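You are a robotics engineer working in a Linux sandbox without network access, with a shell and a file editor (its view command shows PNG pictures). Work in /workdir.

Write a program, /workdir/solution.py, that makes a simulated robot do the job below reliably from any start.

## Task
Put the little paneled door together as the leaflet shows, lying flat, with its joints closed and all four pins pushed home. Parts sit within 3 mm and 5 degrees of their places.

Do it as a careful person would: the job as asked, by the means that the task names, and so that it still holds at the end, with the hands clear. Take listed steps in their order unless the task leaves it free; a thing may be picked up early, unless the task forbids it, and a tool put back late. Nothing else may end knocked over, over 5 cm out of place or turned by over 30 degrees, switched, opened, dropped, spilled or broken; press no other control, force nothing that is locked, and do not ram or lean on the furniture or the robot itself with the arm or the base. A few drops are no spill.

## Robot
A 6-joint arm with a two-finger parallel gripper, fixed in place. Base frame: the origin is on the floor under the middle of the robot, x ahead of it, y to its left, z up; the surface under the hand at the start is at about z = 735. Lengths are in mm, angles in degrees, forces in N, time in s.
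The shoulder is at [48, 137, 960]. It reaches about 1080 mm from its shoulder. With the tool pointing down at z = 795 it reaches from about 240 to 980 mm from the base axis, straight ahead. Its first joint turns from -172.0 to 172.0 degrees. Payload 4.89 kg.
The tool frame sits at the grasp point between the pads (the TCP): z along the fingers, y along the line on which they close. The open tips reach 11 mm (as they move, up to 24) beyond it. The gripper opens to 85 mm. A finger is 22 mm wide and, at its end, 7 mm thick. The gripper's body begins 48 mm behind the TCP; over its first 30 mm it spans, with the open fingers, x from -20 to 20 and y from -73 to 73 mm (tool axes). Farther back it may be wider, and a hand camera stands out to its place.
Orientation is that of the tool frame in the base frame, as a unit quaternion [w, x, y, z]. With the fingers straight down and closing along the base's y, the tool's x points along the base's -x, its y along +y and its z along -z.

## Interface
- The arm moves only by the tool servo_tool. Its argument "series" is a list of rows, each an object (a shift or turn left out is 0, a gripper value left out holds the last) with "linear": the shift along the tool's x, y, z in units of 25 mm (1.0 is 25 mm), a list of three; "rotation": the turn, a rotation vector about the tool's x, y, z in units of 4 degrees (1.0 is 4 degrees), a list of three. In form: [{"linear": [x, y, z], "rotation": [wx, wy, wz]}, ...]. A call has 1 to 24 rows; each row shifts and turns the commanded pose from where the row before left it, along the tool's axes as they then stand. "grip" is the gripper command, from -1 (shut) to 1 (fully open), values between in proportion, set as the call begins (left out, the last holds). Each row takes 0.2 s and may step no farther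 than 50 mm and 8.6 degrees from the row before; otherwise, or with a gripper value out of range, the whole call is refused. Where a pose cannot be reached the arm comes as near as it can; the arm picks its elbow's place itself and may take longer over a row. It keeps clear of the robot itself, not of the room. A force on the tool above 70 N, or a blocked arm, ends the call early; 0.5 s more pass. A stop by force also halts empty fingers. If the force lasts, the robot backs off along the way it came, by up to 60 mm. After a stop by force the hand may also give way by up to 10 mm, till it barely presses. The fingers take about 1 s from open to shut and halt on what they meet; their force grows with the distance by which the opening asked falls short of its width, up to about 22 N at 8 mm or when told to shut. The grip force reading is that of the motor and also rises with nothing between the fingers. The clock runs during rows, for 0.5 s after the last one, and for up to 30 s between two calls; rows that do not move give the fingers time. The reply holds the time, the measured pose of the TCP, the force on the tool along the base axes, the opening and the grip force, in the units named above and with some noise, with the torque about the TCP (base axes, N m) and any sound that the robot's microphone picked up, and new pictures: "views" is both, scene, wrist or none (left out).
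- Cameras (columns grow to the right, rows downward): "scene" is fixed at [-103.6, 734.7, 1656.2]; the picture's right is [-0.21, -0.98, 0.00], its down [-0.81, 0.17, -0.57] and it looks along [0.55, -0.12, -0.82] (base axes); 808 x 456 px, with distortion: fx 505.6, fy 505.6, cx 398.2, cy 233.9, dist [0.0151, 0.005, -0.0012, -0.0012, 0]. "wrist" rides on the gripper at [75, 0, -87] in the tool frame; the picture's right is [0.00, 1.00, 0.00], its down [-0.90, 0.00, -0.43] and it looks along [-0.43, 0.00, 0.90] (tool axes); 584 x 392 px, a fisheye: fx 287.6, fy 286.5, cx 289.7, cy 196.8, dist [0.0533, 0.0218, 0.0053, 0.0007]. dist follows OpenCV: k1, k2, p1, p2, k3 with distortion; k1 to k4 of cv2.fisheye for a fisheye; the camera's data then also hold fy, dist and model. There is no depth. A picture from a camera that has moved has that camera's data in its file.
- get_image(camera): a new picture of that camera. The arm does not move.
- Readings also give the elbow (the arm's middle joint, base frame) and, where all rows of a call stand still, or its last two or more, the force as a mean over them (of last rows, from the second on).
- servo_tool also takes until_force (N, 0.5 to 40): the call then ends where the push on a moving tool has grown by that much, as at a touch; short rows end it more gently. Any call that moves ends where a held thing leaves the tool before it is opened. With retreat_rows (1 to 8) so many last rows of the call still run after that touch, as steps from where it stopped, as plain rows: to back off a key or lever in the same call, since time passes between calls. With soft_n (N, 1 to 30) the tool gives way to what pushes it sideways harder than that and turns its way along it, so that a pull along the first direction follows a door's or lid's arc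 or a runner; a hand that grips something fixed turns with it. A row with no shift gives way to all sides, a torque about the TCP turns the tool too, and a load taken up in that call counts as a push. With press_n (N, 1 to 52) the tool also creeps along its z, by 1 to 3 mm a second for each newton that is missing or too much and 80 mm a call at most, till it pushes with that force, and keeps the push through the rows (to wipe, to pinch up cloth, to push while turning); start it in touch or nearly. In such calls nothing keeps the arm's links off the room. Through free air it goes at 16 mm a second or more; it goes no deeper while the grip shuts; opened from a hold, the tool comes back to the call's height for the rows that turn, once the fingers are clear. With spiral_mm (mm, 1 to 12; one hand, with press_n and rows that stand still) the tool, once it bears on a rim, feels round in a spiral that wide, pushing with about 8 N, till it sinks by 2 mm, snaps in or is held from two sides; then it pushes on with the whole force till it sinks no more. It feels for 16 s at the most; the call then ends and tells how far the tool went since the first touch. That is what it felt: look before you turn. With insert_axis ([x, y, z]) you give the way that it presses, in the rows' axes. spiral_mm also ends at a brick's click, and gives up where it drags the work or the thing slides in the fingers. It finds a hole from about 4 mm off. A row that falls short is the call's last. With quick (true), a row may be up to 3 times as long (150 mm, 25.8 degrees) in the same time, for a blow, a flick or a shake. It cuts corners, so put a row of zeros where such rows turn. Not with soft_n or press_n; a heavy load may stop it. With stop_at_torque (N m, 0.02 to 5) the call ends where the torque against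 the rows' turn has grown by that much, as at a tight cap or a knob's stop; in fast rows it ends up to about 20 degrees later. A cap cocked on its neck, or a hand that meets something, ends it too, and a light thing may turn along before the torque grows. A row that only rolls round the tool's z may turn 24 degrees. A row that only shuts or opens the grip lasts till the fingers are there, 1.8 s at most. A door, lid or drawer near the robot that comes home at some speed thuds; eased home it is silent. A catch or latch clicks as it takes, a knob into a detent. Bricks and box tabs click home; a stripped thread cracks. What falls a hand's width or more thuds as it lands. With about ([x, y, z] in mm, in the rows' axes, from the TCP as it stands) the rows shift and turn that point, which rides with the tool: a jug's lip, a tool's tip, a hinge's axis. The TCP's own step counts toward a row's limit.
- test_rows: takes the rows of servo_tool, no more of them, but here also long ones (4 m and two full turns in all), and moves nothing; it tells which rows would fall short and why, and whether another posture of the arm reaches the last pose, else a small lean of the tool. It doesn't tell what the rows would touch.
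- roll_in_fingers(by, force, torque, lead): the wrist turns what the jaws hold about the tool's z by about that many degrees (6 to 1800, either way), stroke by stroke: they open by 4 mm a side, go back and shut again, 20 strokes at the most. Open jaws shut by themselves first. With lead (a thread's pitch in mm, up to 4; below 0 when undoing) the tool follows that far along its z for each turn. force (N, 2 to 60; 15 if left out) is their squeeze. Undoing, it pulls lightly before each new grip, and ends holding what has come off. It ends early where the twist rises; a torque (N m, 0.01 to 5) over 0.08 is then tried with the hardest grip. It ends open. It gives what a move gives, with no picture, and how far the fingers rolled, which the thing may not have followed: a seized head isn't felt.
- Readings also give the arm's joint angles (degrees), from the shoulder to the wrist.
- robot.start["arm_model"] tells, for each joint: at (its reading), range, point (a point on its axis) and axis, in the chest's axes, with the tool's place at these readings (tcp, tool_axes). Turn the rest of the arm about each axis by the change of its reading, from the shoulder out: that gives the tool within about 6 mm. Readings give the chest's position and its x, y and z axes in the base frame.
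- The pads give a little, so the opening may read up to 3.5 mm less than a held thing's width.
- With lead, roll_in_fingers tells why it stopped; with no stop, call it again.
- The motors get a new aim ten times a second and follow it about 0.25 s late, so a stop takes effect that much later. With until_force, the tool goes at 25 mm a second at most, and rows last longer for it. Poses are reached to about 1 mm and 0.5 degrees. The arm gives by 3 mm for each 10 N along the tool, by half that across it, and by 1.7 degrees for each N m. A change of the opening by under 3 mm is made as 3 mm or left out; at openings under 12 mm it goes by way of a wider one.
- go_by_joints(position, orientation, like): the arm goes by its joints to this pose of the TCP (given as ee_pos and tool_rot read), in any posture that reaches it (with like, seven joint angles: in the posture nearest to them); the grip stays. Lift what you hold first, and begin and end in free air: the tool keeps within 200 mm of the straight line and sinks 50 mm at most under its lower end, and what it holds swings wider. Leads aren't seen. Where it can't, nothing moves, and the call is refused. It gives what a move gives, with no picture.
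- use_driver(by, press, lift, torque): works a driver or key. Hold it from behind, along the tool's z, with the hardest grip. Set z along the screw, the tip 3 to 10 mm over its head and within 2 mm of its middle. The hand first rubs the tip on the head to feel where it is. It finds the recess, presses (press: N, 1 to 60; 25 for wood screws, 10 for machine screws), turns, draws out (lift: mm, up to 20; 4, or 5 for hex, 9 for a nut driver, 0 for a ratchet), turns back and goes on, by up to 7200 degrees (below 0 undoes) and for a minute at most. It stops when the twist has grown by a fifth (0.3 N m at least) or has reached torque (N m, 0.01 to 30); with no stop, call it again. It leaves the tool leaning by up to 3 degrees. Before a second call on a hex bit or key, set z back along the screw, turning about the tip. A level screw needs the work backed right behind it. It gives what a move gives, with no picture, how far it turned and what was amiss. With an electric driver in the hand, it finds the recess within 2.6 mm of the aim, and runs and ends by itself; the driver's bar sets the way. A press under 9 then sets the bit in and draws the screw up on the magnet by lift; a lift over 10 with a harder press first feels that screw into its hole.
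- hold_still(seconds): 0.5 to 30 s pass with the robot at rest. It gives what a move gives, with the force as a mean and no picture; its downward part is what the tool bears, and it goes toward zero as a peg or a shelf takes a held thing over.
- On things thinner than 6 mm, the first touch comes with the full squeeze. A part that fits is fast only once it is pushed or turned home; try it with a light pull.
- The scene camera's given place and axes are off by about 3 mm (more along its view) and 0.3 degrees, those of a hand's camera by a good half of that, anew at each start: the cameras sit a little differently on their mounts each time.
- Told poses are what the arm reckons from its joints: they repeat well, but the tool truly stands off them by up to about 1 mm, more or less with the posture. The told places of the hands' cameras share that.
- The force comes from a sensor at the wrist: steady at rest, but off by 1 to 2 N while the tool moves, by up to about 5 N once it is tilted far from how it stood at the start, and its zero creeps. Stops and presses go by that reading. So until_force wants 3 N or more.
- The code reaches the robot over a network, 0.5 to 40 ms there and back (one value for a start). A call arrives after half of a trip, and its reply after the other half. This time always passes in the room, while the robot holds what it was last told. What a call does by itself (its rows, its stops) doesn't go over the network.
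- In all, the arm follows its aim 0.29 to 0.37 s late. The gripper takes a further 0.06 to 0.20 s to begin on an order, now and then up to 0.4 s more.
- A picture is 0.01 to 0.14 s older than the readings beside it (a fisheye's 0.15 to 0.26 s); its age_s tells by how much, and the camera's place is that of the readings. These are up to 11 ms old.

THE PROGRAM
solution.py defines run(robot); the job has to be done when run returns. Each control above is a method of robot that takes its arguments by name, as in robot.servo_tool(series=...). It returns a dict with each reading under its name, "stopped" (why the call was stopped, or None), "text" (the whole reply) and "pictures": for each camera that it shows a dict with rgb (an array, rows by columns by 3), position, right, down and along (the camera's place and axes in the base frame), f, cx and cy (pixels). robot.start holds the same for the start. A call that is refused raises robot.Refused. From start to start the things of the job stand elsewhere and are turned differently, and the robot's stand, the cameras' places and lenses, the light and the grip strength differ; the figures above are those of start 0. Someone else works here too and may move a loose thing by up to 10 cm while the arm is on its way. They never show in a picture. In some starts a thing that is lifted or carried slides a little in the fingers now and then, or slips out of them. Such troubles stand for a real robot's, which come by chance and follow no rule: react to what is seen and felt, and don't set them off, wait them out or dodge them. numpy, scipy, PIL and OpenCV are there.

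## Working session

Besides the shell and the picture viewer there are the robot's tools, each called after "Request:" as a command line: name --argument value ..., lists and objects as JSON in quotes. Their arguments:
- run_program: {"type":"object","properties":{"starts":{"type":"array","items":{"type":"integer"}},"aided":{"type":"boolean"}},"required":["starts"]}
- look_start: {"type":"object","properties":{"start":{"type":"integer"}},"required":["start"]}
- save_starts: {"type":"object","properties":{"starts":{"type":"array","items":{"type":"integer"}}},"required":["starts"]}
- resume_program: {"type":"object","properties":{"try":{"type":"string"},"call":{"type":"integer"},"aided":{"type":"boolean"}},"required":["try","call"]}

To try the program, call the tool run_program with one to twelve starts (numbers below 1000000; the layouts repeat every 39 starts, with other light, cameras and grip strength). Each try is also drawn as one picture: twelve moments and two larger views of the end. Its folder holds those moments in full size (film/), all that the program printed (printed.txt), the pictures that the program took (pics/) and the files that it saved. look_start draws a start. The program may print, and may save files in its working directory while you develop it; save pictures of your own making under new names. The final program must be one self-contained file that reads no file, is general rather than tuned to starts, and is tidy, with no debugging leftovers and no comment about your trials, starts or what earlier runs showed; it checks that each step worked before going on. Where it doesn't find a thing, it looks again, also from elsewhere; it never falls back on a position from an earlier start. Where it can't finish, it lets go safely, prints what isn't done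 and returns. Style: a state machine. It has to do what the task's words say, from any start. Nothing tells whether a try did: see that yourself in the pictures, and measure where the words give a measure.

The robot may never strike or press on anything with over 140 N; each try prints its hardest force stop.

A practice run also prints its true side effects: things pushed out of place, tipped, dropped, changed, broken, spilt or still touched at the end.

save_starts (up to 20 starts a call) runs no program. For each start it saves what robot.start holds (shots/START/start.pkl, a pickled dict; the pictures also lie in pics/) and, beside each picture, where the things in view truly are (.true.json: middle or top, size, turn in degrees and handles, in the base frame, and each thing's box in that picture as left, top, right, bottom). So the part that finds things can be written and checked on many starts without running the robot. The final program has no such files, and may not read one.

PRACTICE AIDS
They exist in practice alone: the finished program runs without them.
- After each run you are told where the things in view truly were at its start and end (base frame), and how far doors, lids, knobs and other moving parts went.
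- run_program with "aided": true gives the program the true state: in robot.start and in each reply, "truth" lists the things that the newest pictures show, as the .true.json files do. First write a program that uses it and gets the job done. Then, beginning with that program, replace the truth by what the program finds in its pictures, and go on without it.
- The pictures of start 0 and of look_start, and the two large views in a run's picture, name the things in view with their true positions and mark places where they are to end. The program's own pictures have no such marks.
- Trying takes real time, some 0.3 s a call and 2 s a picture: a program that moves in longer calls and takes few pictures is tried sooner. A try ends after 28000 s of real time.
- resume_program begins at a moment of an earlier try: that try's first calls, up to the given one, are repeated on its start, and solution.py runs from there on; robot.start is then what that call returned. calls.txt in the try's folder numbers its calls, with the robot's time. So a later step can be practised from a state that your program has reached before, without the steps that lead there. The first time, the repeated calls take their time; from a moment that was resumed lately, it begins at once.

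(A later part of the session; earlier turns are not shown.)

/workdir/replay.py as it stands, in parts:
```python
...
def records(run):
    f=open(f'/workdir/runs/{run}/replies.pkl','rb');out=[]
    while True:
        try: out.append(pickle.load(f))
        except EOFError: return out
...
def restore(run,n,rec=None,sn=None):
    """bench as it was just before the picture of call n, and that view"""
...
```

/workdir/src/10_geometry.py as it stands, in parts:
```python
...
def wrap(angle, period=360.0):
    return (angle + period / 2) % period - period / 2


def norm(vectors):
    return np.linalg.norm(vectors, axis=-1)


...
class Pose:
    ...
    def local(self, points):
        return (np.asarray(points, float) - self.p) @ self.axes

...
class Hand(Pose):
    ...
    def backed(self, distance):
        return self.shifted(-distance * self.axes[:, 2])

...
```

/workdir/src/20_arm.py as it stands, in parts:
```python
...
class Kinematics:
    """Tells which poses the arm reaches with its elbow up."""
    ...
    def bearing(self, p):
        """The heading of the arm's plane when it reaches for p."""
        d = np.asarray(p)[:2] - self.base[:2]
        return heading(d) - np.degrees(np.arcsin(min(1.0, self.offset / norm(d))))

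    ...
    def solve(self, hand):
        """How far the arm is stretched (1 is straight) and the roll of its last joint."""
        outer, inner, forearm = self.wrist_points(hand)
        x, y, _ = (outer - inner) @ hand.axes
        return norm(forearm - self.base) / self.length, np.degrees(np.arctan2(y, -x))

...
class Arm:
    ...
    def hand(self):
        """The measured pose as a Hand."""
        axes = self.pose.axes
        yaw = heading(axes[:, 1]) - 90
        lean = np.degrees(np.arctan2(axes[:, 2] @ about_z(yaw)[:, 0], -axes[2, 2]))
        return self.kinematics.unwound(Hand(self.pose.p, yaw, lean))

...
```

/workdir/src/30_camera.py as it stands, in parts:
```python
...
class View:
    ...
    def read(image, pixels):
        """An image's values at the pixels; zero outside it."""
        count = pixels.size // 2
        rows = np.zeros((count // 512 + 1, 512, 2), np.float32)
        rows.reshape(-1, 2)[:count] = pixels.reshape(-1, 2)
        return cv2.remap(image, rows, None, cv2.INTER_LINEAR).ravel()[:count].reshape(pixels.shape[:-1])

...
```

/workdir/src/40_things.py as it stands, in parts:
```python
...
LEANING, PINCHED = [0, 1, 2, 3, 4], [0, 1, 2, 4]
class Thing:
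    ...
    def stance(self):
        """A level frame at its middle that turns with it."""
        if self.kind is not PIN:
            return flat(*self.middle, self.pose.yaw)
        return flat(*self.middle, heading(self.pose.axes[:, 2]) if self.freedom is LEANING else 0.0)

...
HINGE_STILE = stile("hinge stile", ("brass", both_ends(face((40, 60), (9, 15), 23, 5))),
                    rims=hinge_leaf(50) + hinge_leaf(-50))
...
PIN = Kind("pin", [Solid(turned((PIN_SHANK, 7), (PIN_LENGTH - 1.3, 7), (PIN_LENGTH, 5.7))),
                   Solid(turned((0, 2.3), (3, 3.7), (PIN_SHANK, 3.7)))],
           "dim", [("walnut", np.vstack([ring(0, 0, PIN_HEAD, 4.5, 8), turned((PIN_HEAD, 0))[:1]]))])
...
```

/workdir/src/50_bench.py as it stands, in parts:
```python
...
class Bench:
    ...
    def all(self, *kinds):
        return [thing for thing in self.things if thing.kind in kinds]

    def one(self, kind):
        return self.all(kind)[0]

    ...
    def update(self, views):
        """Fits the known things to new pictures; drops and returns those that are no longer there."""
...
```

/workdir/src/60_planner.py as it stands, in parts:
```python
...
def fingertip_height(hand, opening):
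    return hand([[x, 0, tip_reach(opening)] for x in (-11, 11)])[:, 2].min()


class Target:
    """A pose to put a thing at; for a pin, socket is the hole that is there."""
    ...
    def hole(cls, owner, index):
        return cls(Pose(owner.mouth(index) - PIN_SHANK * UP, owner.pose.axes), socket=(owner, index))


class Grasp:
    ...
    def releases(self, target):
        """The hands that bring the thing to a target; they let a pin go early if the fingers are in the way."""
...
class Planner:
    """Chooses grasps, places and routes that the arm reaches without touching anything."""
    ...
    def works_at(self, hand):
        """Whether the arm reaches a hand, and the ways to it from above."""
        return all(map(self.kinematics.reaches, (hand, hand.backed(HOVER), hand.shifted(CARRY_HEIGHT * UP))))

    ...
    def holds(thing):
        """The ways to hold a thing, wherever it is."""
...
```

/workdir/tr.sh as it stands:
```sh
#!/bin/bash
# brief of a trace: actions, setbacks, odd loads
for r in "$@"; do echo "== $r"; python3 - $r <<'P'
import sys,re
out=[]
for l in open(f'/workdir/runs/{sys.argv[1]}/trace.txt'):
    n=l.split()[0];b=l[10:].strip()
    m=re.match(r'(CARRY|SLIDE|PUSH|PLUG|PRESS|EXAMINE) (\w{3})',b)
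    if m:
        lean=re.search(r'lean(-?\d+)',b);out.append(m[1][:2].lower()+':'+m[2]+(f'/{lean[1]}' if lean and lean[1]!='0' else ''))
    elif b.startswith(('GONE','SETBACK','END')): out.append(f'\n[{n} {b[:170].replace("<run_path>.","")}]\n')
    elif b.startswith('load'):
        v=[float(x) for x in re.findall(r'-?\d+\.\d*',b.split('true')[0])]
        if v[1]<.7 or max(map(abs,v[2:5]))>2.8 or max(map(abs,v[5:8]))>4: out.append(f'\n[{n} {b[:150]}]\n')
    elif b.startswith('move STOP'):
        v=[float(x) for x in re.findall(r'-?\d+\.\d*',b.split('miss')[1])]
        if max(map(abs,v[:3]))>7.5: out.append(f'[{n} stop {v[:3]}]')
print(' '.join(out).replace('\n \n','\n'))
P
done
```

Request:
run_program --starts '[2,3,4,5,13,14]'

```text
start 2: the program ran to its end; ended at 852 s after 446 calls; force stops 0; side effects: none; picture: runs/018_start2/film.png
truly, at the start (base frame, mm): knob stile middle [420.0, 489.0, 756.0], turned -134.0 degrees; drilled end rail middle [426.0, 669.0, 746.0], turned 124.0 degrees; drilled end rail middle [749.0, 278.0, 746.0], turned 124.0 degrees; double-grooved rail middle [666.0, 418.0, 746.0], turned -61.0 degrees; raised panel middle [355.0, 830.0, 746.0], turned 50.0 degrees; raised panel middle [495.0, 324.0, 746.0], turned 44.0 degrees; walnut pin middle [364.0, 525.0, 751.0], turned -73.0 degrees; walnut pin middle [543.0, 470.0, 751.0], turned 33.0 degrees; walnut pin middle [283.0, 485.0, 751.0], turned 132.0 degrees; walnut pin middle [280.0, 786.0, 751.0], turned 65.0 degrees; turned spacer middle [688.0, 116.0, 755.0], turned -51.0 degrees; turned spacer middle [721.0, 51.0, 755.0], turned -51.0 degrees; large drill bushing middle [772.0, 159.0, 757.0], turned -51.0 degrees; small drill bushing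 middle [799.0, 126.0, 757.0], turned -51.0 degrees; bushing holder middle [803.0, 157.0, 748.0], turned -51.0 degrees; medium drill bushing middle [794.0, 203.0, 757.0], turned -51.0 degrees
truly, at the end (base frame, mm): knob stile middle [604.0, 281.0, 756.0], turned -141.0 degrees; drilled end rail middle [471.0, 606.0, 746.0], turned -52.0 degrees; drilled end rail middle [584.0, 465.0, 746.0], turned 128.0 degrees; double-grooved rail middle [528.0, 535.0, 746.0], turned -51.0 degrees; raised panel middle [355.0, 830.0, 746.0], turned 50.0 degrees; raised panel middle [495.0, 324.0, 746.0], turned 44.0 degrees; walnut pin middle [238.0, 606.0, 761.0], turned -53.0 degrees; walnut pin middle [631.0, 502.0, 753.0], turned 51.0 degrees; walnut pin middle [283.0, 485.0, 751.0], turned 132.0 degrees; walnut pin middle [325.0, 702.0, 742.0], turned 150.0 degrees; pin holder middle [268.0, 603.0, 750.0], turned -51.0 degrees; cherry sample middle [183.0, 856.0, 743.0], turned -54.0 degrees; oak sample middle [233.0, 953.0, 743.0], turned -45.0 degrees; hinge stile middle [579.0, 576.0, 746.0], turned -51.0 degrees; brown mailer right inner wall middle [89.0, 904.0, 736.0], turned to -0.0 degrees (shut 90.0, open 0.0); brown mailer right wall top middle [71.0, 927.0, 736.0], turned to -0.0 degrees (shut 90.0, open 0.0)
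truly, parts that move: brown mailer right inner wall turns from 90 (shut) to 0 (open) degrees: -0 at the start, -0 to -0 on the way, -0 at the end; brown mailer right wall top turns from 90 (shut) to 0 (open) degrees: -0 at the start, -0 to -0 on the way, -0 at the end; brown mailer right outer wall turns from 90 (shut) to 0 (open) degrees: -0 at the start, -0 to -0 on the way, -0 at the end; brown mailer right back ear turns from 90 (shut) to 0 (open) degrees: 0 at the start, 0 to 0 on the way, 0 at the end
While fitting the three rails: a move was stopped: stopped in row 19: the held thing left the tool; the commanded pose is now the measured one.
While fitting the three rails: a move was stopped: stopped in row 4: the held thing left the tool; the commanded pose is now the measured one.
While pinning the hinge side: a move was stopped: stopped in row 6: the held thing left the tool; the commanded pose is now the measured one.
While pinning the hinge side: the pin is not in the fingers.
While pinning the hinge side: there is no way to move the pin.
While pinning the hinge side: the pin is not where it was.
Not done: panel, panel, knob stile, pin, pin, pin

start 3: the program ran to its end; ended at 595 s after 318 calls; force stops 0; side effects: none; picture: runs/018_start3/film.png
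truly, at the start (base frame, mm): knob stile middle [325.0, 470.0, 756.0], turned 122.0 degrees; drilled end rail middle [296.0, 696.0, 746.0], turned -141.0 degrees; drilled end rail middle [658.0, 412.0, 746.0], turned 133.0 degrees; double-grooved rail middle [585.0, 467.0, 746.0], turned 159.0 degrees; raised panel middle [204.0, 839.0, 746.0], turned -152.0 degrees; raised panel middle [449.0, 536.0, 746.0], turned 130.0 degrees; walnut pin middle [346.0, 762.0, 751.0], turned 27.0 degrees; walnut pin middle [257.0, 638.0, 751.0], turned 42.0 degrees; walnut pin middle [39.0, 753.0, 751.0], turned -151.0 degrees; walnut pin middle [62.0, 778.0, 751.0], turned 86.0 degrees; turned spacer middle [582.0, 222.0, 755.0], turned -51.0 degrees; turned spacer middle [615.0, 157.0, 755.0], turned -51.0 degrees; large drill bushing middle [666.0, 265.0, 757.0], turned -51.0 degrees; medium drill bushing middle [688.0, 309.0, 757.0], turned -51.0 degrees; small drill bushing middle [693.0, 233.0, 757.0], turned -51.0 degrees; bushing holder middle [697.0, 263.0, 748.0], turned -51.0 degrees
truly, at the end (base frame, mm): knob stile middle [371.0, 600.0, 756.0], turned 128.0 degrees; drilled end rail middle [478.0, 571.0, 746.0], turned 129.0 degrees; drilled end rail middle [366.0, 712.0, 746.0], turned -51.0 degrees; double-grooved rail middle [422.0, 641.0, 746.0], turned 129.0 degrees; raised panel middle [395.0, 677.0, 746.0], turned 128.0 degrees; raised panel middle [451.0, 606.0, 746.0], turned 128.0 degrees; walnut pin middle [525.0, 608.0, 753.0], turned -1.0 degrees; walnut pin middle [413.0, 749.0, 753.0], turned 14.0 degrees; walnut pin middle [431.0, 533.0, 753.0], turned -112.0 degrees; walnut pin middle [319.0, 674.0, 753.0], turned 50.0 degrees; hinge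 stile middle [473.0, 682.0, 746.0], turned -51.0 degrees; pin holder middle [162.0, 710.0, 750.0], turned -51.0 degrees; leaflet middle [556.0, 848.0, 868.0], turned -53.0 degrees
truly, parts that move: brown mailer right inner wall turns from 90 (shut) to 0 (open) degrees: -0 at the start, -0 to -0 on the way, -0 at the end; brown mailer right wall top turns from 90 (shut) to 0 (open) degrees: -0 at the start, -0 to -0 on the way, -0 at the end; brown mailer right outer wall turns from 90 (shut) to 0 (open) degrees: -0 at the start, -0 to -0 on the way, -0 at the end; brown mailer right lid wing turns from 90 (shut) to 0 (open) degrees: 0 at the start, 0 to 0 on the way, 0 at the end; brown mailer right front ear turns from 90 (shut) to 0 (open) degrees: -0 at the start, -0 to -0 on the way, -0 at the end; brown mailer right back ear turns from 90 (shut) to 0 (open) degrees: 0 at the start, 0 to 0 on the way, 0 at the end
The door is put together.

start 4: the program ran to its end; ended at 779 s after 404 calls; force stops 0; side effects: none; picture: runs/018_start4/film.png
truly, at the start (base frame, mm): knob stile middle [381.0, 398.0, 756.0], turned -37.0 degrees; drilled end rail middle [421.0, 604.0, 746.0], turned 31.0 degrees; drilled end rail middle [733.0, 326.0, 746.0], turned 132.0 degrees; double-grooved rail middle [673.0, 360.0, 746.0], turned -51.0 degrees; raised panel middle [216.0, 639.0, 746.0], turned -63.0 degrees; raised panel middle [535.0, 236.0, 746.0], turned 24.0 degrees; walnut pin middle [505.0, 719.0, 751.0], turned -9.0 degrees; walnut pin middle [567.0, 467.0, 751.0], turned 131.0 degrees; walnut pin middle [629.0, 428.0, 751.0], turned -119.0 degrees; walnut pin middle [543.0, 446.0, 751.0], turned -46.0 degrees; brown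 mailer right front ear middle [23.0, 873.0, 736.0], turned to -0.0 degrees (shut 90.0, open 0.0); brown mailer right inner wall middle [125.0, 869.0, 736.0], turned to -0.0 degrees (shut 90.0, open 0.0); cherry sample middle [218.0, 820.0, 743.0], turned -55.0 degrees; brown mailer right wall top middle [107.0, 891.0, 736.0], turned to -0.0 degrees (shut 90.0, open 0.0); pin holder middle [303.0, 568.0, 750.0], turned -51.0 degrees; brown mailer right outer wall middle [88.0, 915.0, 736.0], turned to -0.0 degrees (shut 90.0, open 0.0)
truly, at the end (base frame, mm): knob stile middle [513.0, 458.0, 756.0], turned 129.0 degrees; drilled end rail middle [508.0, 570.0, 746.0], turned -51.0 degrees; drilled end rail middle [620.0, 429.0, 746.0], turned 129.0 degrees; double-grooved rail middle [564.0, 499.0, 746.0], turned -51.0 degrees; raised panel middle [536.0, 534.0, 746.0], turned -52.0 degrees; raised panel middle [592.0, 464.0, 746.0], turned 128.0 degrees; walnut pin middle [666.0, 466.0, 753.0], turned -22.0 degrees; walnut pin middle [555.0, 607.0, 753.0], turned 131.0 degrees; walnut pin middle [573.0, 391.0, 753.0], turned -106.0 degrees; walnut pin middle [461.0, 531.0, 753.0], turned -45.0 degrees; hinge stile middle [614.0, 540.0, 746.0], turned -51.0 degrees; pin holder middle [304.0, 568.0, 750.0], turned -53.0 degrees; leaflet middle [706.0, 743.0, 868.0], turned -53.0 degrees
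truly, parts that move: brown mailer right front ear turns from 90 (shut) to 0 (open) degrees: -0 at the start, -0 to -0 on the way, -0 at the end; brown mailer right inner wall turns from 90 (shut) to 0 (open) degrees: -0 at the start, -0 to -0 on the way, -0 at the end; brown mailer right wall top turns from 90 (shut) to 0 (open) degrees: -0 at the start, -0 to -0 on the way, -0 at the end; brown mailer right outer wall turns from 90 (shut) to 0 (open) degrees: -0 at the start, -0 to -0 on the way, -0 at the end
While sliding in the two panels: a move was stopped: stopped in row 4: the held thing left the tool; the commanded pose is now the measured one.
While sliding in the two panels: the panel is not in the fingers.
While sliding in the two panels: a move was stopped: stopped in row 4: the held thing left the tool; the commanded pose is now the measured one.
While sliding in the two panels: a move was stopped: stopped in row 4: the held thing left the tool; the commanded pose is now the measured one.
The door is put together.

start 5: the program ran to its end; ended at 659 s after 353 calls; force stops 0; side effects: none; picture: runs/018_start5/film.png
truly, at the start (base frame, mm): knob stile middle [246.0, 524.0, 756.0], turned -67.0 degrees; drilled end rail middle [279.0, 783.0, 746.0], turned 160.0 degrees; drilled end rail middle [554.0, 406.0, 746.0], turned 130.0 degrees; double-grooved rail middle [415.0, 550.0, 746.0], turned -140.0 degrees; raised panel middle [210.0, 916.0, 746.0], turned 95.0 degrees; raised panel middle [416.0, 412.0, 746.0], turned -175.0 degrees; walnut pin middle [325.0, 672.0, 751.0], turned -112.0 degrees; walnut pin middle [84.0, 757.0, 751.0], turned 11.0 degrees; walnut pin middle [280.0, 671.0, 751.0], turned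 147.0 degrees; walnut pin middle [111.0, 811.0, 751.0], turned 32.0 degrees; pin holder middle [127.0, 675.0, 750.0], turned -51.0 degrees
truly, at the end (base frame, mm): knob stile middle [336.0, 565.0, 756.0], turned 129.0 degrees; drilled end rail middle [330.0, 677.0, 746.0], turned -51.0 degrees; drilled end rail middle [442.0, 536.0, 746.0], turned 129.0 degrees; double-grooved rail middle [386.0, 606.0, 746.0], turned 129.0 degrees; raised panel middle [359.0, 642.0, 746.0], turned 129.0 degrees; raised panel middle [415.0, 572.0, 746.0], turned 129.0 degrees; walnut pin middle [489.0, 573.0, 753.0], turned -11.0 degrees; walnut pin middle [284.0, 639.0, 753.0], turned -7.0 degrees; walnut pin middle [377.0, 714.0, 753.0], turned 117.0 degrees; walnut pin middle [396.0, 498.0, 753.0], turned -5.0 degrees; hinge stile middle [437.0, 647.0, 746.0], turned -51.0 degrees; pin holder middle [127.0, 674.0, 750.0], turned -52.0 degrees; leaflet middle [547.0, 794.0, 868.0], turned -46.0 degrees
truly, parts that move: brown mailer right inner wall turns from 90 (shut) to 0 (open) degrees: -0 at the start, -0 to -0 on the way, -0 at the end; brown mailer right wall top turns from 90 (shut) to 0 (open) degrees: -0 at the start, -0 to -0 on the way, -0 at the end; brown mailer right back ear turns from 90 (shut) to 0 (open) degrees: 0 at the start, 0 to 0 on the way, 0 at the end; brown mailer right lid wing turns from 90 (shut) to 0 (open) degrees: 0 at the start, 0 to 0 on the way, 0 at the end; brown mailer right outer wall turns from 90 (shut) to 0 (open) degrees: -0 at the start, -0 to -0 on the way, -0 at the end
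While pinning the hinge side: a move was stopped: stopped in row 14: the held thing left the tool; the commanded pose is now the measured one.
The door is put together.

start 13: the program ran to its end; ended at 607 s after 335 calls; force stops 0; side effects: none; picture: runs/018_start13/film.png
truly, at the start (base frame, mm): knob stile middle [440.0, 532.0, 756.0], turned -138.0 degrees; drilled end rail middle [424.0, 740.0, 746.0], turned -35.0 degrees; drilled end rail middle [649.0, 412.0, 746.0], turned 60.0 degrees; double-grooved rail middle [511.0, 466.0, 746.0], turned 151.0 degrees; raised panel middle [257.0, 830.0, 746.0], turned -11.0 degrees; raised panel middle [546.0, 310.0, 746.0], turned 117.0 degrees; walnut pin middle [343.0, 578.0, 751.0], turned -101.0 degrees; walnut pin middle [405.0, 623.0, 751.0], turned -1.0 degrees; walnut pin middle [299.0, 612.0, 751.0], turned -155.0 degrees; walnut pin middle [319.0, 724.0, 751.0], turned -48.0 degrees; hinge stile middle [578.0, 646.0, 746.0], turned -51.0 degrees; pin holder middle [268.0, 675.0, 750.0], turned -51.0 degrees
truly, at the end (base frame, mm): knob stile middle [476.0, 566.0, 756.0], turned 128.0 degrees; drilled end rail middle [472.0, 677.0, 746.0], turned -52.0 degrees; drilled end rail middle [584.0, 536.0, 746.0], turned 128.0 degrees; double-grooved rail middle [528.0, 606.0, 746.0], turned 128.0 degrees; raised panel middle [501.0, 641.0, 746.0], turned -52.0 degrees; raised panel middle [556.0, 571.0, 746.0], turned 129.0 degrees; walnut pin middle [631.0, 573.0, 753.0], turned -107.0 degrees; walnut pin middle [536.0, 499.0, 753.0], turned -20.0 degrees; walnut pin middle [424.0, 640.0, 753.0], turned 139.0 degrees; walnut pin middle [519.0, 713.0, 753.0], turned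 -9.0 degrees; hinge stile middle [579.0, 647.0, 746.0], turned -51.0 degrees; pin holder middle [268.0, 674.0, 750.0], turned -51.0 degrees; leaflet middle [699.0, 793.0, 868.0], turned -52.0 degrees
truly, parts that move: brown mailer right inner wall turns from 90 (shut) to 0 (open) degrees: -0 at the start, -0 to -0 on the way, -0 at the end; brown mailer right wall top turns from 90 (shut) to 0 (open) degrees: -0 at the start, -0 to -0 on the way, -0 at the end; brown mailer right outer wall turns from 90 (shut) to 0 (open) degrees: -0 at the start, -0 to -0 on the way, -0 at the end; brown mailer right back ear turns from 90 (shut) to 0 (open) degrees: 0 at the start, 0 to 0 on the way, 0 at the end
While fitting the three rails: a move was stopped: stopped in row 4: the held thing left the tool; the commanded pose is now the measured one.
While fitting the three rails: a move was stopped: stopped in row 7: the held thing left the tool; the commanded pose is now the measured one.
The door is put together.

start 14: the program ran to its end; ended at 478 s after 255 calls; force stops 0; side effects: none; picture: runs/018_start14/film.png
truly, at the start (base frame, mm): knob stile middle [574.0, 420.0, 756.0], turned -154.0 degrees; drilled end rail middle [491.0, 887.0, 746.0], turned -59.0 degrees; drilled end rail middle [844.0, 304.0, 746.0], turned 139.0 degrees; double-grooved rail middle [766.0, 421.0, 746.0], turned -76.0 degrees; raised panel middle [506.0, 701.0, 746.0], turned -174.0 degrees; raised panel middle [716.0, 230.0, 746.0], turned -44.0 degrees; walnut pin middle [380.0, 493.0, 751.0], turned -113.0 degrees; walnut pin middle [421.0, 767.0, 751.0], turned 48.0 degrees; walnut pin middle [328.0, 740.0, 751.0], turned -5.0 degrees; walnut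 pin middle [388.0, 731.0, 751.0], turned 151.0 degrees; pin holder middle [374.0, 639.0, 750.0], turned -51.0 degrees
truly, at the end (base frame, mm): knob stile middle [660.0, 350.0, 756.0], turned -156.0 degrees; drilled end rail middle [578.0, 641.0, 746.0], turned -51.0 degrees; drilled end rail middle [690.0, 501.0, 746.0], turned 129.0 degrees; double-grooved rail middle [634.0, 571.0, 746.0], turned -51.0 degrees; raised panel middle [606.0, 607.0, 746.0], turned 128.0 degrees; raised panel middle [716.0, 230.0, 746.0], turned -44.0 degrees; walnut pin middle [736.0, 538.0, 753.0], turned -120.0 degrees; walnut pin middle [624.0, 679.0, 753.0], turned 26.0 degrees; walnut pin middle [328.0, 740.0, 751.0], turned -5.0 degrees; walnut pin middle [388.0, 731.0, 751.0], turned 151.0 degrees; medium drill bushing middle [900.0, 239.0, 757.0], turned -51.0 degrees; large drill bushing middle [879.0, 195.0, 757.0], turned -51.0 degrees; turned spacer middle [794.0, 152.0, 755.0], turned -51.0 degrees; small drill bushing middle [926.0, 205.0, 757.0], turned -52.0 degrees; bushing holder middle [909.0, 192.0, 748.0], turned -51.0 degrees; small drill bushing middle [905.0, 162.0, 757.0], turned -51.0 degrees
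truly, parts that move: brown mailer right inner wall turns from 90 (shut) to 0 (open) degrees: -0 at the start, -0 to -0 on the way, -0 at the end; brown mailer right wall top turns from 90 (shut) to 0 (open) degrees: -0 at the start, -0 to -0 on the way, -0 at the end; brown mailer right back ear turns from 90 (shut) to 0 (open) degrees: 0 at the start, 0 to 0 on the way, 0 at the end; brown mailer right lid wing turns from 90 (shut) to 0 (open) degrees: 0 at the start, 0 to 0 on the way, 0 at the end
While sliding in the two panels: the panel is out of reach.
While sliding in the two panels: the panel is out of reach.
While sliding in the two panels: the panel is out of reach.
While sliding in the two panels: the panel is out of reach.
While sliding in the two panels: the panel is out of reach.
While sliding in the two panels: the panel is out of reach.
Not done: panel, knob stile, pin, pin
```

```bash
cd /workdir; ./tr.sh 018_start2 018_start14 018_start4; grep -n -A12 SURVEY runs/018_start14/trace.txt | tail -14; tail -42 runs/018_start2/trace.txt | cut -c1-170
```

```text
== 018_start2
ca:kno ca:mid sl:mid pl:pin ca:end sl:end pl:pin [101 stop [22.0, 48.2, 0.1]] 
[101 SETBACK a move was stopped: stopped in row 19: the held thing left the tool; the commanded pose is now the measured one @ ['bring', 'plug', 'travel', 'go']]
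 ex:pin ca:end 
[129 SETBACK a move was stopped: stopped in row 4: the held thing left the tool; the commanded pose is now the measured one @ ['bring', 'carry', 'lift', 'go']]
 ca:end sl:end pl:pin/32 pr:pin pl:pin [199 stop [-174.4, -65.4, -0.0]] 
[199 SETBACK a move was stopped: stopped in row 6: the held thing left the tool; the commanded pose is now the measured one @ ['bring', 'plug', 'travel', 'go']]
 ex:pin ca:pin ca:pin ca:pin ca:pin ca:pin ca:pin ca:pin ca:pin ca:pin ca:pin 
[336 SETBACK the pin is not in the fingers @ ['bring', 'carry', 'lift', 'check_hold']]
 ex:pin 
[359 SETBACK there is no way to move the pin @ ['fit_pins', 'bring', 'park', 'bring']]
 ca:pin/-8 ca:pin ca:pin ca:pin ca:pin ca:pin 
[446 GONE pin(-256.5,-135.7,z3.0,t80) L0.22]
[446 SETBACK the pin is not where it was @ ['bring', 'carry', 'look_at', 'look']]
[446 END cpu 65]

== 018_start14
ca:mid sl:mid ca:kno ca:end sl:end ca:pan ca:end/24 sl:end pl:pin pr:pin pl:pin pr:pin ca:pan sl:pan pu:pan/8 
[185 SETBACK the panel is out of reach @ ['<lambda>', 'fit_parts', 'bring', 'rake']]
[199 SETBACK the panel is out of reach @ ['<lambda>', 'fit_parts', 'bring', 'rake']]
[213 SETBACK the panel is out of reach @ ['<lambda>', 'fit_parts', 'bring', 'rake']]
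[227 SETBACK the panel is out of reach @ ['<lambda>', 'fit_parts', 'bring', 'rake']]
[241 SETBACK the panel is out of reach @ ['<lambda>', 'fit_parts', 'bring', 'rake']]
[255 SETBACK the panel is out of reach @ ['<lambda>', 'fit_parts', 'bring', 'rake']]
[255 END cpu 42]

== 018_start4
ca:end [28 stop [0.6, 0.4, 7.9]] sl:end pl:pin ca:end sl:end pl:pin pl:pin ca:mid sl:mid pl:pin pr:pin pl:pin pr:pin ca:kno ca:pan sl:pan pu:pan/8 ca:pan 
[222 SETBACK a move was stopped: stopped in row 4: the held thing left the tool; the commanded pose is now the measured one @ ['bring', 'carry', 'lift', 'go']]
 ca:pan 
[243 SETBACK the panel is not in the fingers @ ['bring', 'carry', 'take', 'check_hold']]
 ca:pan 
[265 SETBACK a move was stopped: stopped in row 4: the held thing left the tool; the commanded pose is now the measured one @ ['bring', 'carry', 'lift', 'go']]
 ca:pan 
[287 SETBACK a move was stopped: stopped in row 4: the held thing left the tool; the commanded pose is now the measured one @ ['bring', 'carry', 'lift', 'go']]
 ca:pan sl:pan pu:pan/8 ca:kno sl:kno pl:pin pr:pin pl:pin pr:pin 
[404 END cpu 58]

--
166:255  478s SURVEY mount [-0.45  0.02 -1.35 -0.2   0.09  0.07] pads 0.52
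167-255  478s       hinge stile(-1.3,1.2,0.0d) L1.00 SET 
168-255  478s       batten(-0.0,32.7,0.0d) L1.00 
169-255  478s       knob stile(189.2,-181.0,-104.8d) L1.00 
170-255  478s       pin holder(-215.0,-225.2,0.1d) L1.00 
171-255  478s       end rail(-90.6,-64.7,-89.6d) L1.00 SET g2.1
172-255  478s       end rail(89.5,-64.3,90.4d) L1.00 SET g2.5
173-255  478s       middle rail(-0.4,-64.5,90.5d) L0.99 SET 
174-255  478s       panel(-46.7,-63.3,90.0d) L0.96 SET 
175-255  478s       panel(141.2,224.1,-0.6d) L- 
176-255  478s       pin(-322.7,-198.3,z0.0,t0) L1.00 
177-255  478s       pin(-91.3,-3.9,z1.6,t0) L1.00 SET 
178-255  478s       pin(-278.7,-157.6,z0.0,t0) L0.99 
374  733s       pin(-236.1,-247.4,z9.1,t0) L1.00 
374  733s       pin(90.4,-4.2,z1.5,t0) L1.00 SET 
374  733s       end rail(90.1,-64.6,90.0d) L1.00 SET g1.7
374  733s       pin(-272.2,-143.7,z6.3,t91) L1.00 
374  733s CARRY pin(-272.2,-143.7,z6.3,t91) L1.00 turn112 lean-8 op34 cost2 -> (-272,-136)
376  739s   look pin(-272.5,-143.7,z6.2,t91) L1.00
378  743s     move ok miss [-0.1  0.1  0.1] F [-0. -0.  0.] op34.4
379  745s     grip 13.7 33N
382  751s     move ok miss [-0.4  0.2  1.6] F [-0. -0.  3.] op13.7
386  756s   look pin(-272.2,-134.5,z2.6,t81) L0.98
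386  756s CARRY pin(-272.2,-134.5,z2.6,t81) L0.98 turn111 lean0 op34 cost0 -> (-268,-134)
388  759s   look pin(-272.4,-134.6,z2.3,t83) L0.97
390  763s     move ok miss [0.  0.2 0.2] F [-0. -0.  0.] op34.0
391  764s     grip 13.7 33N
394  771s     move ok miss [0.1 0.2 0.5] F [-1. -0.  0.] op13.7
398  776s   look pin(-267.4,-133.7,z2.4,t83) L0.97
398  776s CARRY pin(-267.4,-133.7,z2.4,t83) L0.97 turn111 lean0 op34 cost0 -> (-260,-138)
400  778s   look pin(-267.3,-133.6,z2.2,t84) L0.97
402  782s     move ok miss [ 0.1 -0.1  0.2] F [-1. -0.  0.] op34.0
403  783s     grip 13.7 33N
406  790s     move ok miss [-0.4  0.3  1. ] F [-1. -0.  1.] op13.7
410  795s   look pin(-259.9,-137.4,z2.2,t83) L1.00
410  795s CARRY pin(-259.9,-137.4,z2.2,t83) L1.00 turn111 lean0 op34 cost0 -> (-256,-136)
412  797s   look pin(-259.9,-137.4,z2.0,t84) L0.97
414  801s     move ok miss [-0.1 -0.3  0.9] F [-1. -0.  0.] op34.4
415  802s     grip 13.7 33N
418  809s     move ok miss [0.2 0.4 0.3] F [-1.  0.  0.] op13.7
422  814s   look pin(-255.5,-135.1,z2.4,t83) L1.00
422  814s CARRY pin(-255.5,-135.1,z2.4,t83) L1.00 turn111 lean0 op34 cost0 -> (-256,-136)
424  816s   look pin(-255.5,-135.3,z2.0,t84) L0.97
426  820s     move ok miss [0.2 0.3 0.5] F [-0.  0.  1.] op34.4
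427  822s     grip 13.7 33N
430  828s     move ok miss [ 0.4 -0.1  0.4] F [-1.  0.  0.] op13.7
434  833s   look pin(-253.1,-135.2,z2.5,t82) L1.00
434  833s CARRY pin(-253.1,-135.2,z2.5,t82) L1.00 turn111 lean0 op34 cost0 -> (-256,-136)
436  835s   look pin(-252.6,-134.7,z2.4,t84) L0.97
438  839s     move ok miss [-0.1  0.3  0.6] F [-1.  0.  0.] op33.7
439  841s     grip 14.1 33N
442  847s     move ok miss [-0.4  0.4  0.6] F [-1. -0.  0.] op14.1
446  852s   GONE pin(-256.5,-135.7,z3.0,t80) L0.22
446  852s SETBACK the pin is not where it was @ ['bring', 'carry', 'look_at', 'look']
446  852s END cpu 65
```

View /workdir/runs/018_start14/film.png

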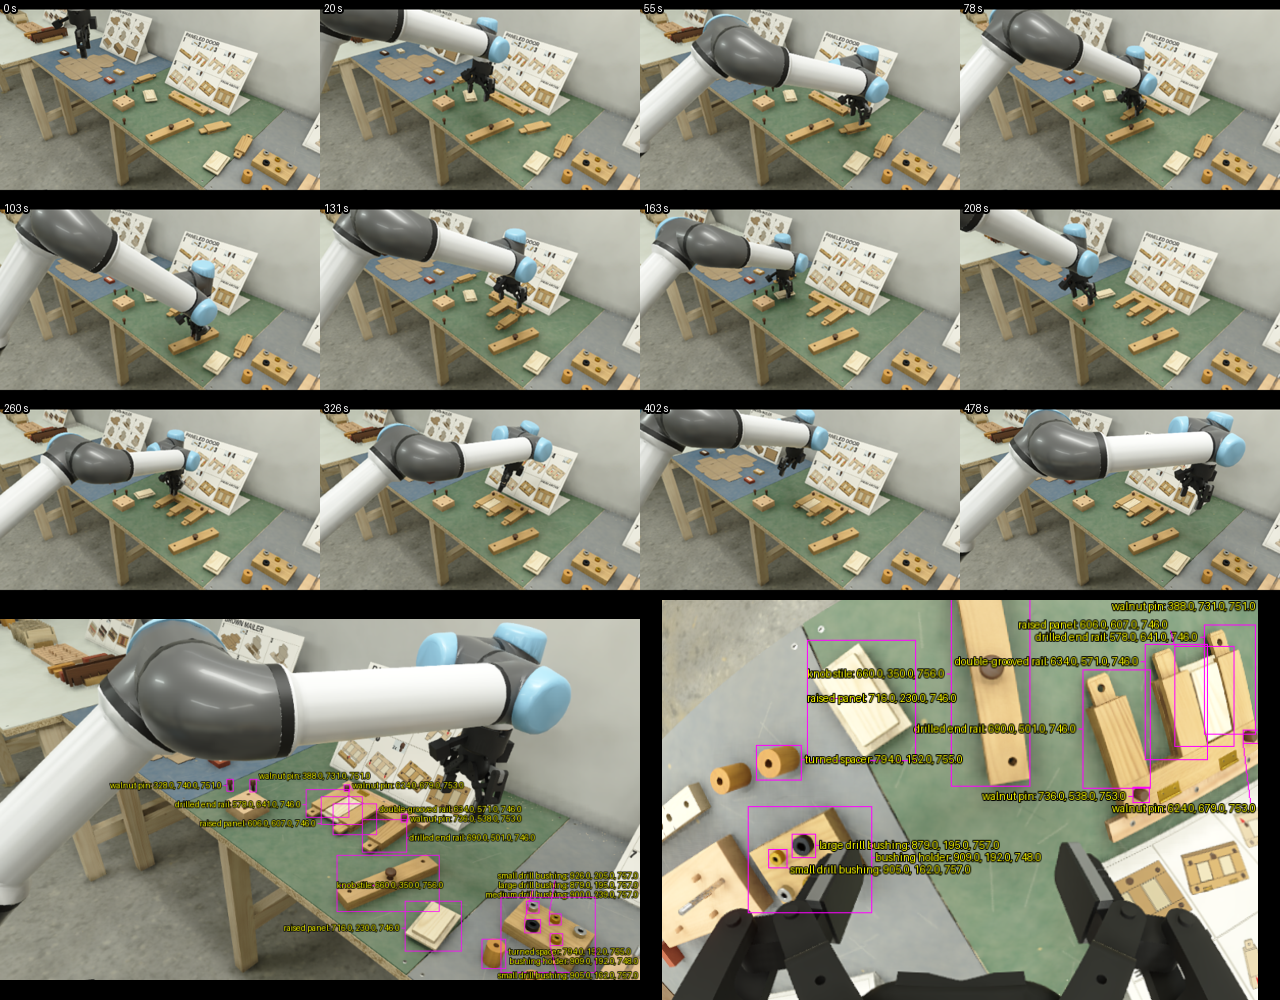

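```bash
cd /workdir; awk '$1>=214 && $1<=310' runs/018_start4/trace.txt | grep -v -E '^[0-9 ]+s {7}(hinge|batten|pin|end|middle|knob)' | cut -c1-150; echo; awk '$1>=190 && $1<=236' runs/018_start2/trace.txt | cut -c1-150
```

```text
216  409s   look panel(46.2,-64.7,-90.1d) L1.00 SET
216  409s CARRY panel(-324.4,-250.9,78.4d) L- turn78 lean0 op80 cost1 -> (-44,-197)
218  414s   look panel(-323.9,-249.3,78.0d) L1.00
220  417s     move ok miss [-0.1  0.2  0.7] F [0. 0. 1.] op80.0
221  420s     grip 60.0 23N
222  421s     move STOP stopped in row 4: the held thing left th miss [-0.4  0.   0.7] F [ 0.  0. -0.] op38.8
222  421s SETBACK a move was stopped: stopped in row 4: the held thing left the tool; the commanded pose is now the measured one @ ['bring', 'carry', 
238  452s SURVEY mount [-0.02  2.08  3.6  -0.09 -0.1  -0.01] pads -0.05
238  452s       panel(46.4,-64.4,-90.1d) L1.00 SET 
238  452s       panel(-322.8,-250.7,74.4d) L0.98 
238  452s CARRY panel(-322.8,-250.7,74.4d) L0.98 turn74 lean0 op80 cost1 -> (-44,-197)
240  460s   look panel(-322.6,-250.0,74.3d) L1.00
242  463s     move ok miss [ 0.1 -0.3 -0.1] F [-1.  0.  0.] op80.4
243  465s     grip 0.0 18N
243  465s SETBACK the panel is not in the fingers @ ['bring', 'carry', 'take', 'check_hold']
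259  497s SURVEY mount [-0.02  2.08  3.6  -0.09 -0.1  -0.01] pads -0.05
259  497s       panel(46.6,-64.3,-90.0d) L0.99 SET 
259  497s       panel(-414.1,-230.6,77.6d) L0.99 
259  497s CARRY panel(-414.1,-230.6,77.6d) L0.99 turn78 lean0 op80 cost1 -> (-44,-197)
261  505s   look panel(-413.8,-229.8,77.4d) L1.00
263  509s     move ok miss [-0.4  0.   0.8] F [-1.  0.  0.] op80.0
264  511s     grip 60.0 22N
265  512s     move STOP stopped in row 4: the held thing left th miss [-0.1 -0.1  0.1] F [-0.  0. -1.] op40.9
265  512s SETBACK a move was stopped: stopped in row 4: the held thing left the tool; the commanded pose is now the measured one @ ['bring', 'carry', 
281  543s SURVEY mount [-0.02  2.08  3.6  -0.09 -0.1  -0.01] pads -0.05
281  543s       panel(46.7,-64.3,-90.1d) L1.00 SET 
281  543s       panel(-414.3,-230.6,79.1d) L0.98 
281  543s CARRY panel(-414.3,-230.6,79.1d) L0.98 turn79 lean0 op80 cost1 -> (-44,-197)
283  551s   look panel(-414.1,-229.7,78.8d) L1.00
285  555s     move ok miss [-0.4 -0.3  0.3] F [-0.  1.  0.] op80.0
286  557s     grip 60.0 23N
287  558s     move STOP stopped in row 4: the held thing left th miss [-0.  -0.5  0.2] F [-1.  1. -0.] op38.0
287  558s SETBACK a move was stopped: stopped in row 4: the held thing left the tool; the commanded pose is now the measured one @ ['bring', 'carry', 
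303  589s SURVEY mount [-0.02  2.08  3.6  -0.09 -0.1  -0.01] pads -0.05
303  589s       panel(46.7,-64.2,-90.2d) L1.00 SET 
303  589s       panel(-413.6,-228.1,86.4d) L0.95 
303  589s CARRY panel(-413.6,-228.1,86.4d) L0.95 turn86 lean0 op80 cost1 -> (-44,-197)
305  598s   look panel(-413.7,-227.4,86.2d) L1.00
307  601s     move ok miss [-0.1  0.4  0.2] F [-1.  0.  0.] op80.0
308  603s     grip 60.0 22N

190  389s     move STOP stopped in row 8: the force on the tool  miss [-0.1  0.   6.3] F [-0. -0.  1.] op0.0
192  392s PLUG pin(-349.2,-102.6,z0.0,t0) L- turn112 lean0 op34 cost0 -> (-90,-4)
194  398s   look pin(-349.5,-102.8,z0.0,t0) L0.98
196  403s     move ok miss [-0.5  0.5  0.7] F [-0. -0.  0.] op34.0
197  404s     grip 14.1 33N
199  407s     move STOP stopped in row 6: the held thing left th miss [-174.4  -65.4   -0. ] F [-1. -0.  0.] op0.0
199  407s SETBACK a move was stopped: stopped in row 6: the held thing left the tool; the commanded pose is now the measured one @ ['bring', 'plug', '
215  437s EXAMINE pin(-309.4,-94.4,z5.4,t86) L-
222  462s   examined 0.90 pin(-309.1,-94.7,z6.7,t89) L-
222  462s SURVEY mount [ 2.49  0.72  0.89 -0.13  0.08 -0.07] pads -0.29
222  462s       hinge stile(0.4,0.7,0.1d) L1.00 SET 
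222  462s       batten(0.0,32.7,0.0d) L1.00 
222  462s       knob stile(247.2,-162.5,-89.7d) L1.00 
222  462s       pin holder(-214.2,-225.4,0.4d) L1.00 
222  462s       end rail(-90.0,-64.6,-90.0d) L1.00 SET g4.1
222  462s       middle rail(0.4,-64.4,90.1d) L1.00 SET 
222  462s       panel(-337.7,-16.0,11.5d) L1.00 
222  462s       panel(146.1,-221.7,5.0d) L0.96 
222  462s       pin(-112.2,-287.6,z0.0,t0) L0.99 
222  462s       pin(-236.0,-247.5,z9.2,t0) L1.00 
222  462s       pin(90.4,-4.2,z1.6,t0) L1.00 SET 
222  462s       end rail(90.1,-64.5,90.0d) L1.00 SET g1.7
222  462s       pin(-309.1,-94.7,z6.7,t89) L0.90 
222  462s CARRY pin(-309.1,-94.7,z6.7,t89) L0.90 turn25 lean0 op34 cost9 -> (-276,-140)
224  466s   look pin(-308.8,-94.8,z6.4,t90) L1.00
226  470s     move ok miss [-0.6 -0.3 -0.3] F [-0. -0.  0.] op33.7
227  471s     grip 13.7 33N
230  480s     move ok miss [ 0.3 -0.6  0.9] F [-0. -0.  1.] op13.7
234  485s   look pin(-275.9,-139.3,z2.9,t82) L1.00
234  485s CARRY pin(-275.9,-139.3,z2.9,t82) L1.00 turn112 lean0 op34 cost0 -> (-276,-140)
236  487s   look pin(-276.2,-138.9,z2.6,t84) L0.98
```

```bash
cd /workdir; cat a6.py; cat dev.py | head -40
```

```text
exec(open('replay.py').read())
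ims=[]
for a in sys.argv[1:]:
    run,n,k=a.split(':');n=int(n);k=globals()[k]
    B,V=restore(run,n)
    for t in B.all(k):
        o=B.besides(t);p=B.home.local(t.pose.p);print(n,p,likeness(t,[V],o),np.round(mark_scores(t,[V],o),2).tolist())
    if not B.held: B.update([V])
    ims.append(overlay(V,B.things))
grid(ims)
import pickle,glob,json,sys,time
for _f in sorted(glob.glob('/workdir/src/*.py')): exec(compile(open(_f).read(),_f,'exec'))
np.set_printoptions(linewidth=200,suppress=True,precision=2)
def survey(s):
    d=pickle.load(open(glob.glob(f'/workdir/runs/*_start{s}/survey.pkl')[0],'rb'))
    d['V']=[]
    for v in d['views']:
        V=View(v['pic'],Pose(v['p'],v['axes']),v['opening']);V.rgb=v['pic']['rgb'];d['V'].append(V)
    return d
STARTS=[0,6,8,9,10,12,17,22,23,32,34,37,43,69]
NAMES={'hinge stile':(HINGE_STILE,0),'knob stile':(KNOB_STILE,0),'drilled end rail':(END_RAIL,-90),'double-grooved rail':(MIDDLE_RAIL,-90),'raised panel':(PANEL,-90),'walnut pin':(PIN,0),'pin holder':(HOLDER,0)}
def true_things(truth):
    out=[]
    for t in truth:
        if t['name'] in NAMES and 'yaw' in t:
            k,a=NAMES[t['name']]
            th=Thing(k,flat(t['centre'][0],t['centre'][1],t['foot_top_z'][0],t['yaw']+a),[0,1] if k is PIN else LEVEL);th.tilt=t['tilt'];th.true=th.pose
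            if not any(o.kind is k and norm(o.pose.p-th.pose.p)<5 for o in out): out.append(th)
    return out
def overlay(V,things,sc=2,span=3,flip=True):
    im=cv2.resize(V.rgb[...,::-1],None,fx=sc,fy=sc,interpolation=cv2.INTER_CUBIC)
    for t in things:
        f=outline_fit(V,t,[o for o in things if o is not t],span)
        if f and len(f[0]):
            for p,o,ok in zip(V.project(f[0]),f[1],f[2]):
                col=(0,0,0) if not ok else (255,0,0) if o<-.7 else (0,0,255) if o>.7 else (0,255,0)
                cv2.circle(im,tuple(np.rint(((p+.5)*sc-.5)*16).astype(int)),14,col,-1,shift=4)
    return im[::-1,::-1] if flip else im
```

```bash
cd /workdir; export OMP_NUM_THREADS=1 OPENBLAS_NUM_THREADS=1; cat > e1.py <<'E'
exec(open('replay.py').read())
run,n=sys.argv[1],int(sys.argv[2]);rec=records(run)
B,V=restore(run,n,rec);B.update([V]);K=Kinematics(rec[0]);P=Planner(B,K)
B.room=np.full(B.chart.points.shape[:2],100,np.float32)
pin=[p for p in B.all(PIN) if p.pose.tilt>15][0]
print(B.home.local(pin.pose.p),pin.pose.tilt,pin.freedom is LEANING,wrap(pin.stance.yaw-B.home.yaw),'bearing',wrap(K.bearing(pin.pose.p)-B.home.yaw),norm(pin.pose.p[:2]-K.base[:2]))
pin.freedom=LEANING
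for g in P.holds(pin):
    if g.opening==34 and abs(g.hand.lean)>=24:
        ok=P.works_at(g.hand)
        gaps=P.gaps([g.hand.backed(b) for b in (0,14,35,90)],34,14,[pin])
        rel=g.releases(Target.hole(B.one(HINGE_STILE),1))
        print(round(wrap(g.hand.turn-B.home.yaw)),g.hand.lean,round(fingertip_height(g.hand,14)-735,1),ok,np.round(K.solve(g.hand),2),{(k and k.kind.name):round(float(v),1) for k,v in gaps.items() if v<5},len(rel),rel and round(rel[0].lean))
E
python3 e1.py 018_start2 234
```

```text
[-275.88 -139.34    2.88] 81.97930448737797 True 111.61276219235174 bearing 112.46868323636 745.1341622520379
112 -64 2.0 False [1.16 0.28] {None: -17.0, 'panel': -32.0, 'leaflet': -49.8} 24 18
112 -64 2.1 False [1.16 0.28] {None: -17.0, 'panel': -32.0, 'leaflet': -49.9} 24 18
112 -56 2.0 False [1.12 0.36] {None: -0.1, 'panel': -15.1, 'leaflet': -7.4} 24 26
112 -56 2.1 False [1.12 0.36] {None: 0.0, 'panel': -15.0, 'leaflet': -7.4} 24 26
112 -48 2.0 False [1.08 0.44] {'panel': 1.2} 24 34
112 -48 2.1 False [1.08 0.44] {'panel': 1.3} 24 34
112 -40 2.0 False [1.04 0.52] {} 24 42
112 -40 2.1 False [1.04 0.52] {} 24 42
112 -32 2.0 False [0.99 0.59] {} 24 50
112 -32 2.1 False [0.99 0.59] {} 24 50
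112 -24 2.0 False [0.95 0.66] {} 24 58
112 -24 2.1 False [0.95 0.66] {} 24 58
112 24 2.0 True [0.69 0.87] {} 0 []
112 24 2.1 True [0.69 0.87] {} 0 []
112 32 2.0 True [0.67 0.85] {'pin': -0.8} 0 []
112 32 2.1 True [0.67 0.85] {'pin': -0.7} 0 []
112 40 2.0 True [0.64 0.81] {'pin holder': -7.4, 'pin': -17.2} 0 []
112 40 2.1 True [0.64 0.81] {'pin holder': -7.3, 'pin': -17.1} 0 []
112 48 2.0 True [0.63 0.74] {None: -2.4, 'pin holder': -25.4, 'pin': -31.2} 0 []
112 48 2.1 True [0.63 0.74] {None: -2.4, 'pin holder': -25.4, 'pin': -31.2} 0 []
112 56 2.0 True [0.63 0.64] {None: -21.1, 'pin holder': -37.9, 'pin': -28.6} 0 []
112 56 2.1 True [0.63 0.64] {None: -21.0, 'pin holder': -38.0, 'pin': -28.6} 0 []
112 64 2.0 True [0.64 0.52] {None: -39.9, 'pin holder': -25.3, 'pin': -17.1} 0 []
112 64 2.1 True [0.64 0.52] {None: -39.8, 'pin holder': -25.3, 'pin': -17.2} 0 []
-68 -64 2.0 False [   0.64 -179.48] {None: -27.4, 'pin holder': -40.0, 'pin': -31.2} 0 []
-68 -64 2.1 False [   0.64 -179.48] {None: -27.3, 'pin holder': -40.0, 'pin': -31.1} 0 []
-68 -56 2.0 False [   0.63 -179.36] {None: -0.1, 'pin holder': -23.1, 'pin': -25.4} 0 []
-68 -56 2.1 False [   0.63 -179.36] {None: 0.0, 'pin holder': -23.0, 'pin': -25.3} 0 []
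-68 -48 2.0 False [   0.63 -179.26] {'pin holder': -6.8, 'pin': -8.8} 0 []
-68 -48 2.1 False [   0.63 -179.26] {'pin holder': -6.7, 'pin': -8.7} 0 []
-68 -40 2.0 False [   0.64 -179.19] {} 0 []
-68 -40 2.1 False [   0.64 -179.19] {} 0 []
-68 -32 2.0 False [   0.67 -179.15] {} 0 []
-68 -32 2.1 False [   0.67 -179.15] {} 0 []
-68 -24 2.0 False [   0.69 -179.13] {} 0 []
-68 -24 2.1 False [   0.69 -179.13] {} 0 []
-68 24 2.0 False [   0.95 -179.34] {} 24 -58
-68 24 2.1 False [   0.95 -179.34] {} 24 -58
-68 32 2.0 False [   0.99 -179.41] {} 24 -50
-68 32 2.1 False [   0.99 -179.41] {} 24 -50
-68 40 2.0 False [   1.04 -179.48] {'panel': 0.6} 24 -42
-68 40 2.1 False [   1.04 -179.48] {'panel': 0.7} 24 -42
-68 48 2.0 False [   1.08 -179.56] {None: -2.4, 'panel': -17.4} 24 -34
-68 48 2.1 False [   1.08 -179.56] {None: -2.4, 'panel': -17.4} 24 -34
-68 56 2.0 False [   1.12 -179.64] {None: -21.1, 'panel': -27.3, 'leaflet': -7.4} 24 -26
-68 56 2.1 False [   1.12 -179.64] {None: -21.0, 'panel': -27.2, 'leaflet': -7.4} 24 -26
-68 64 2.0 False [   1.16 -179.72] {None: -39.9, 'panel': -19.1, 'leaflet': -49.8} 24 -18
-68 64 2.1 False [   1.16 -179.72] {None: -39.8, 'panel': -19.2, 'leaflet': -49.9} 24 -18
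```

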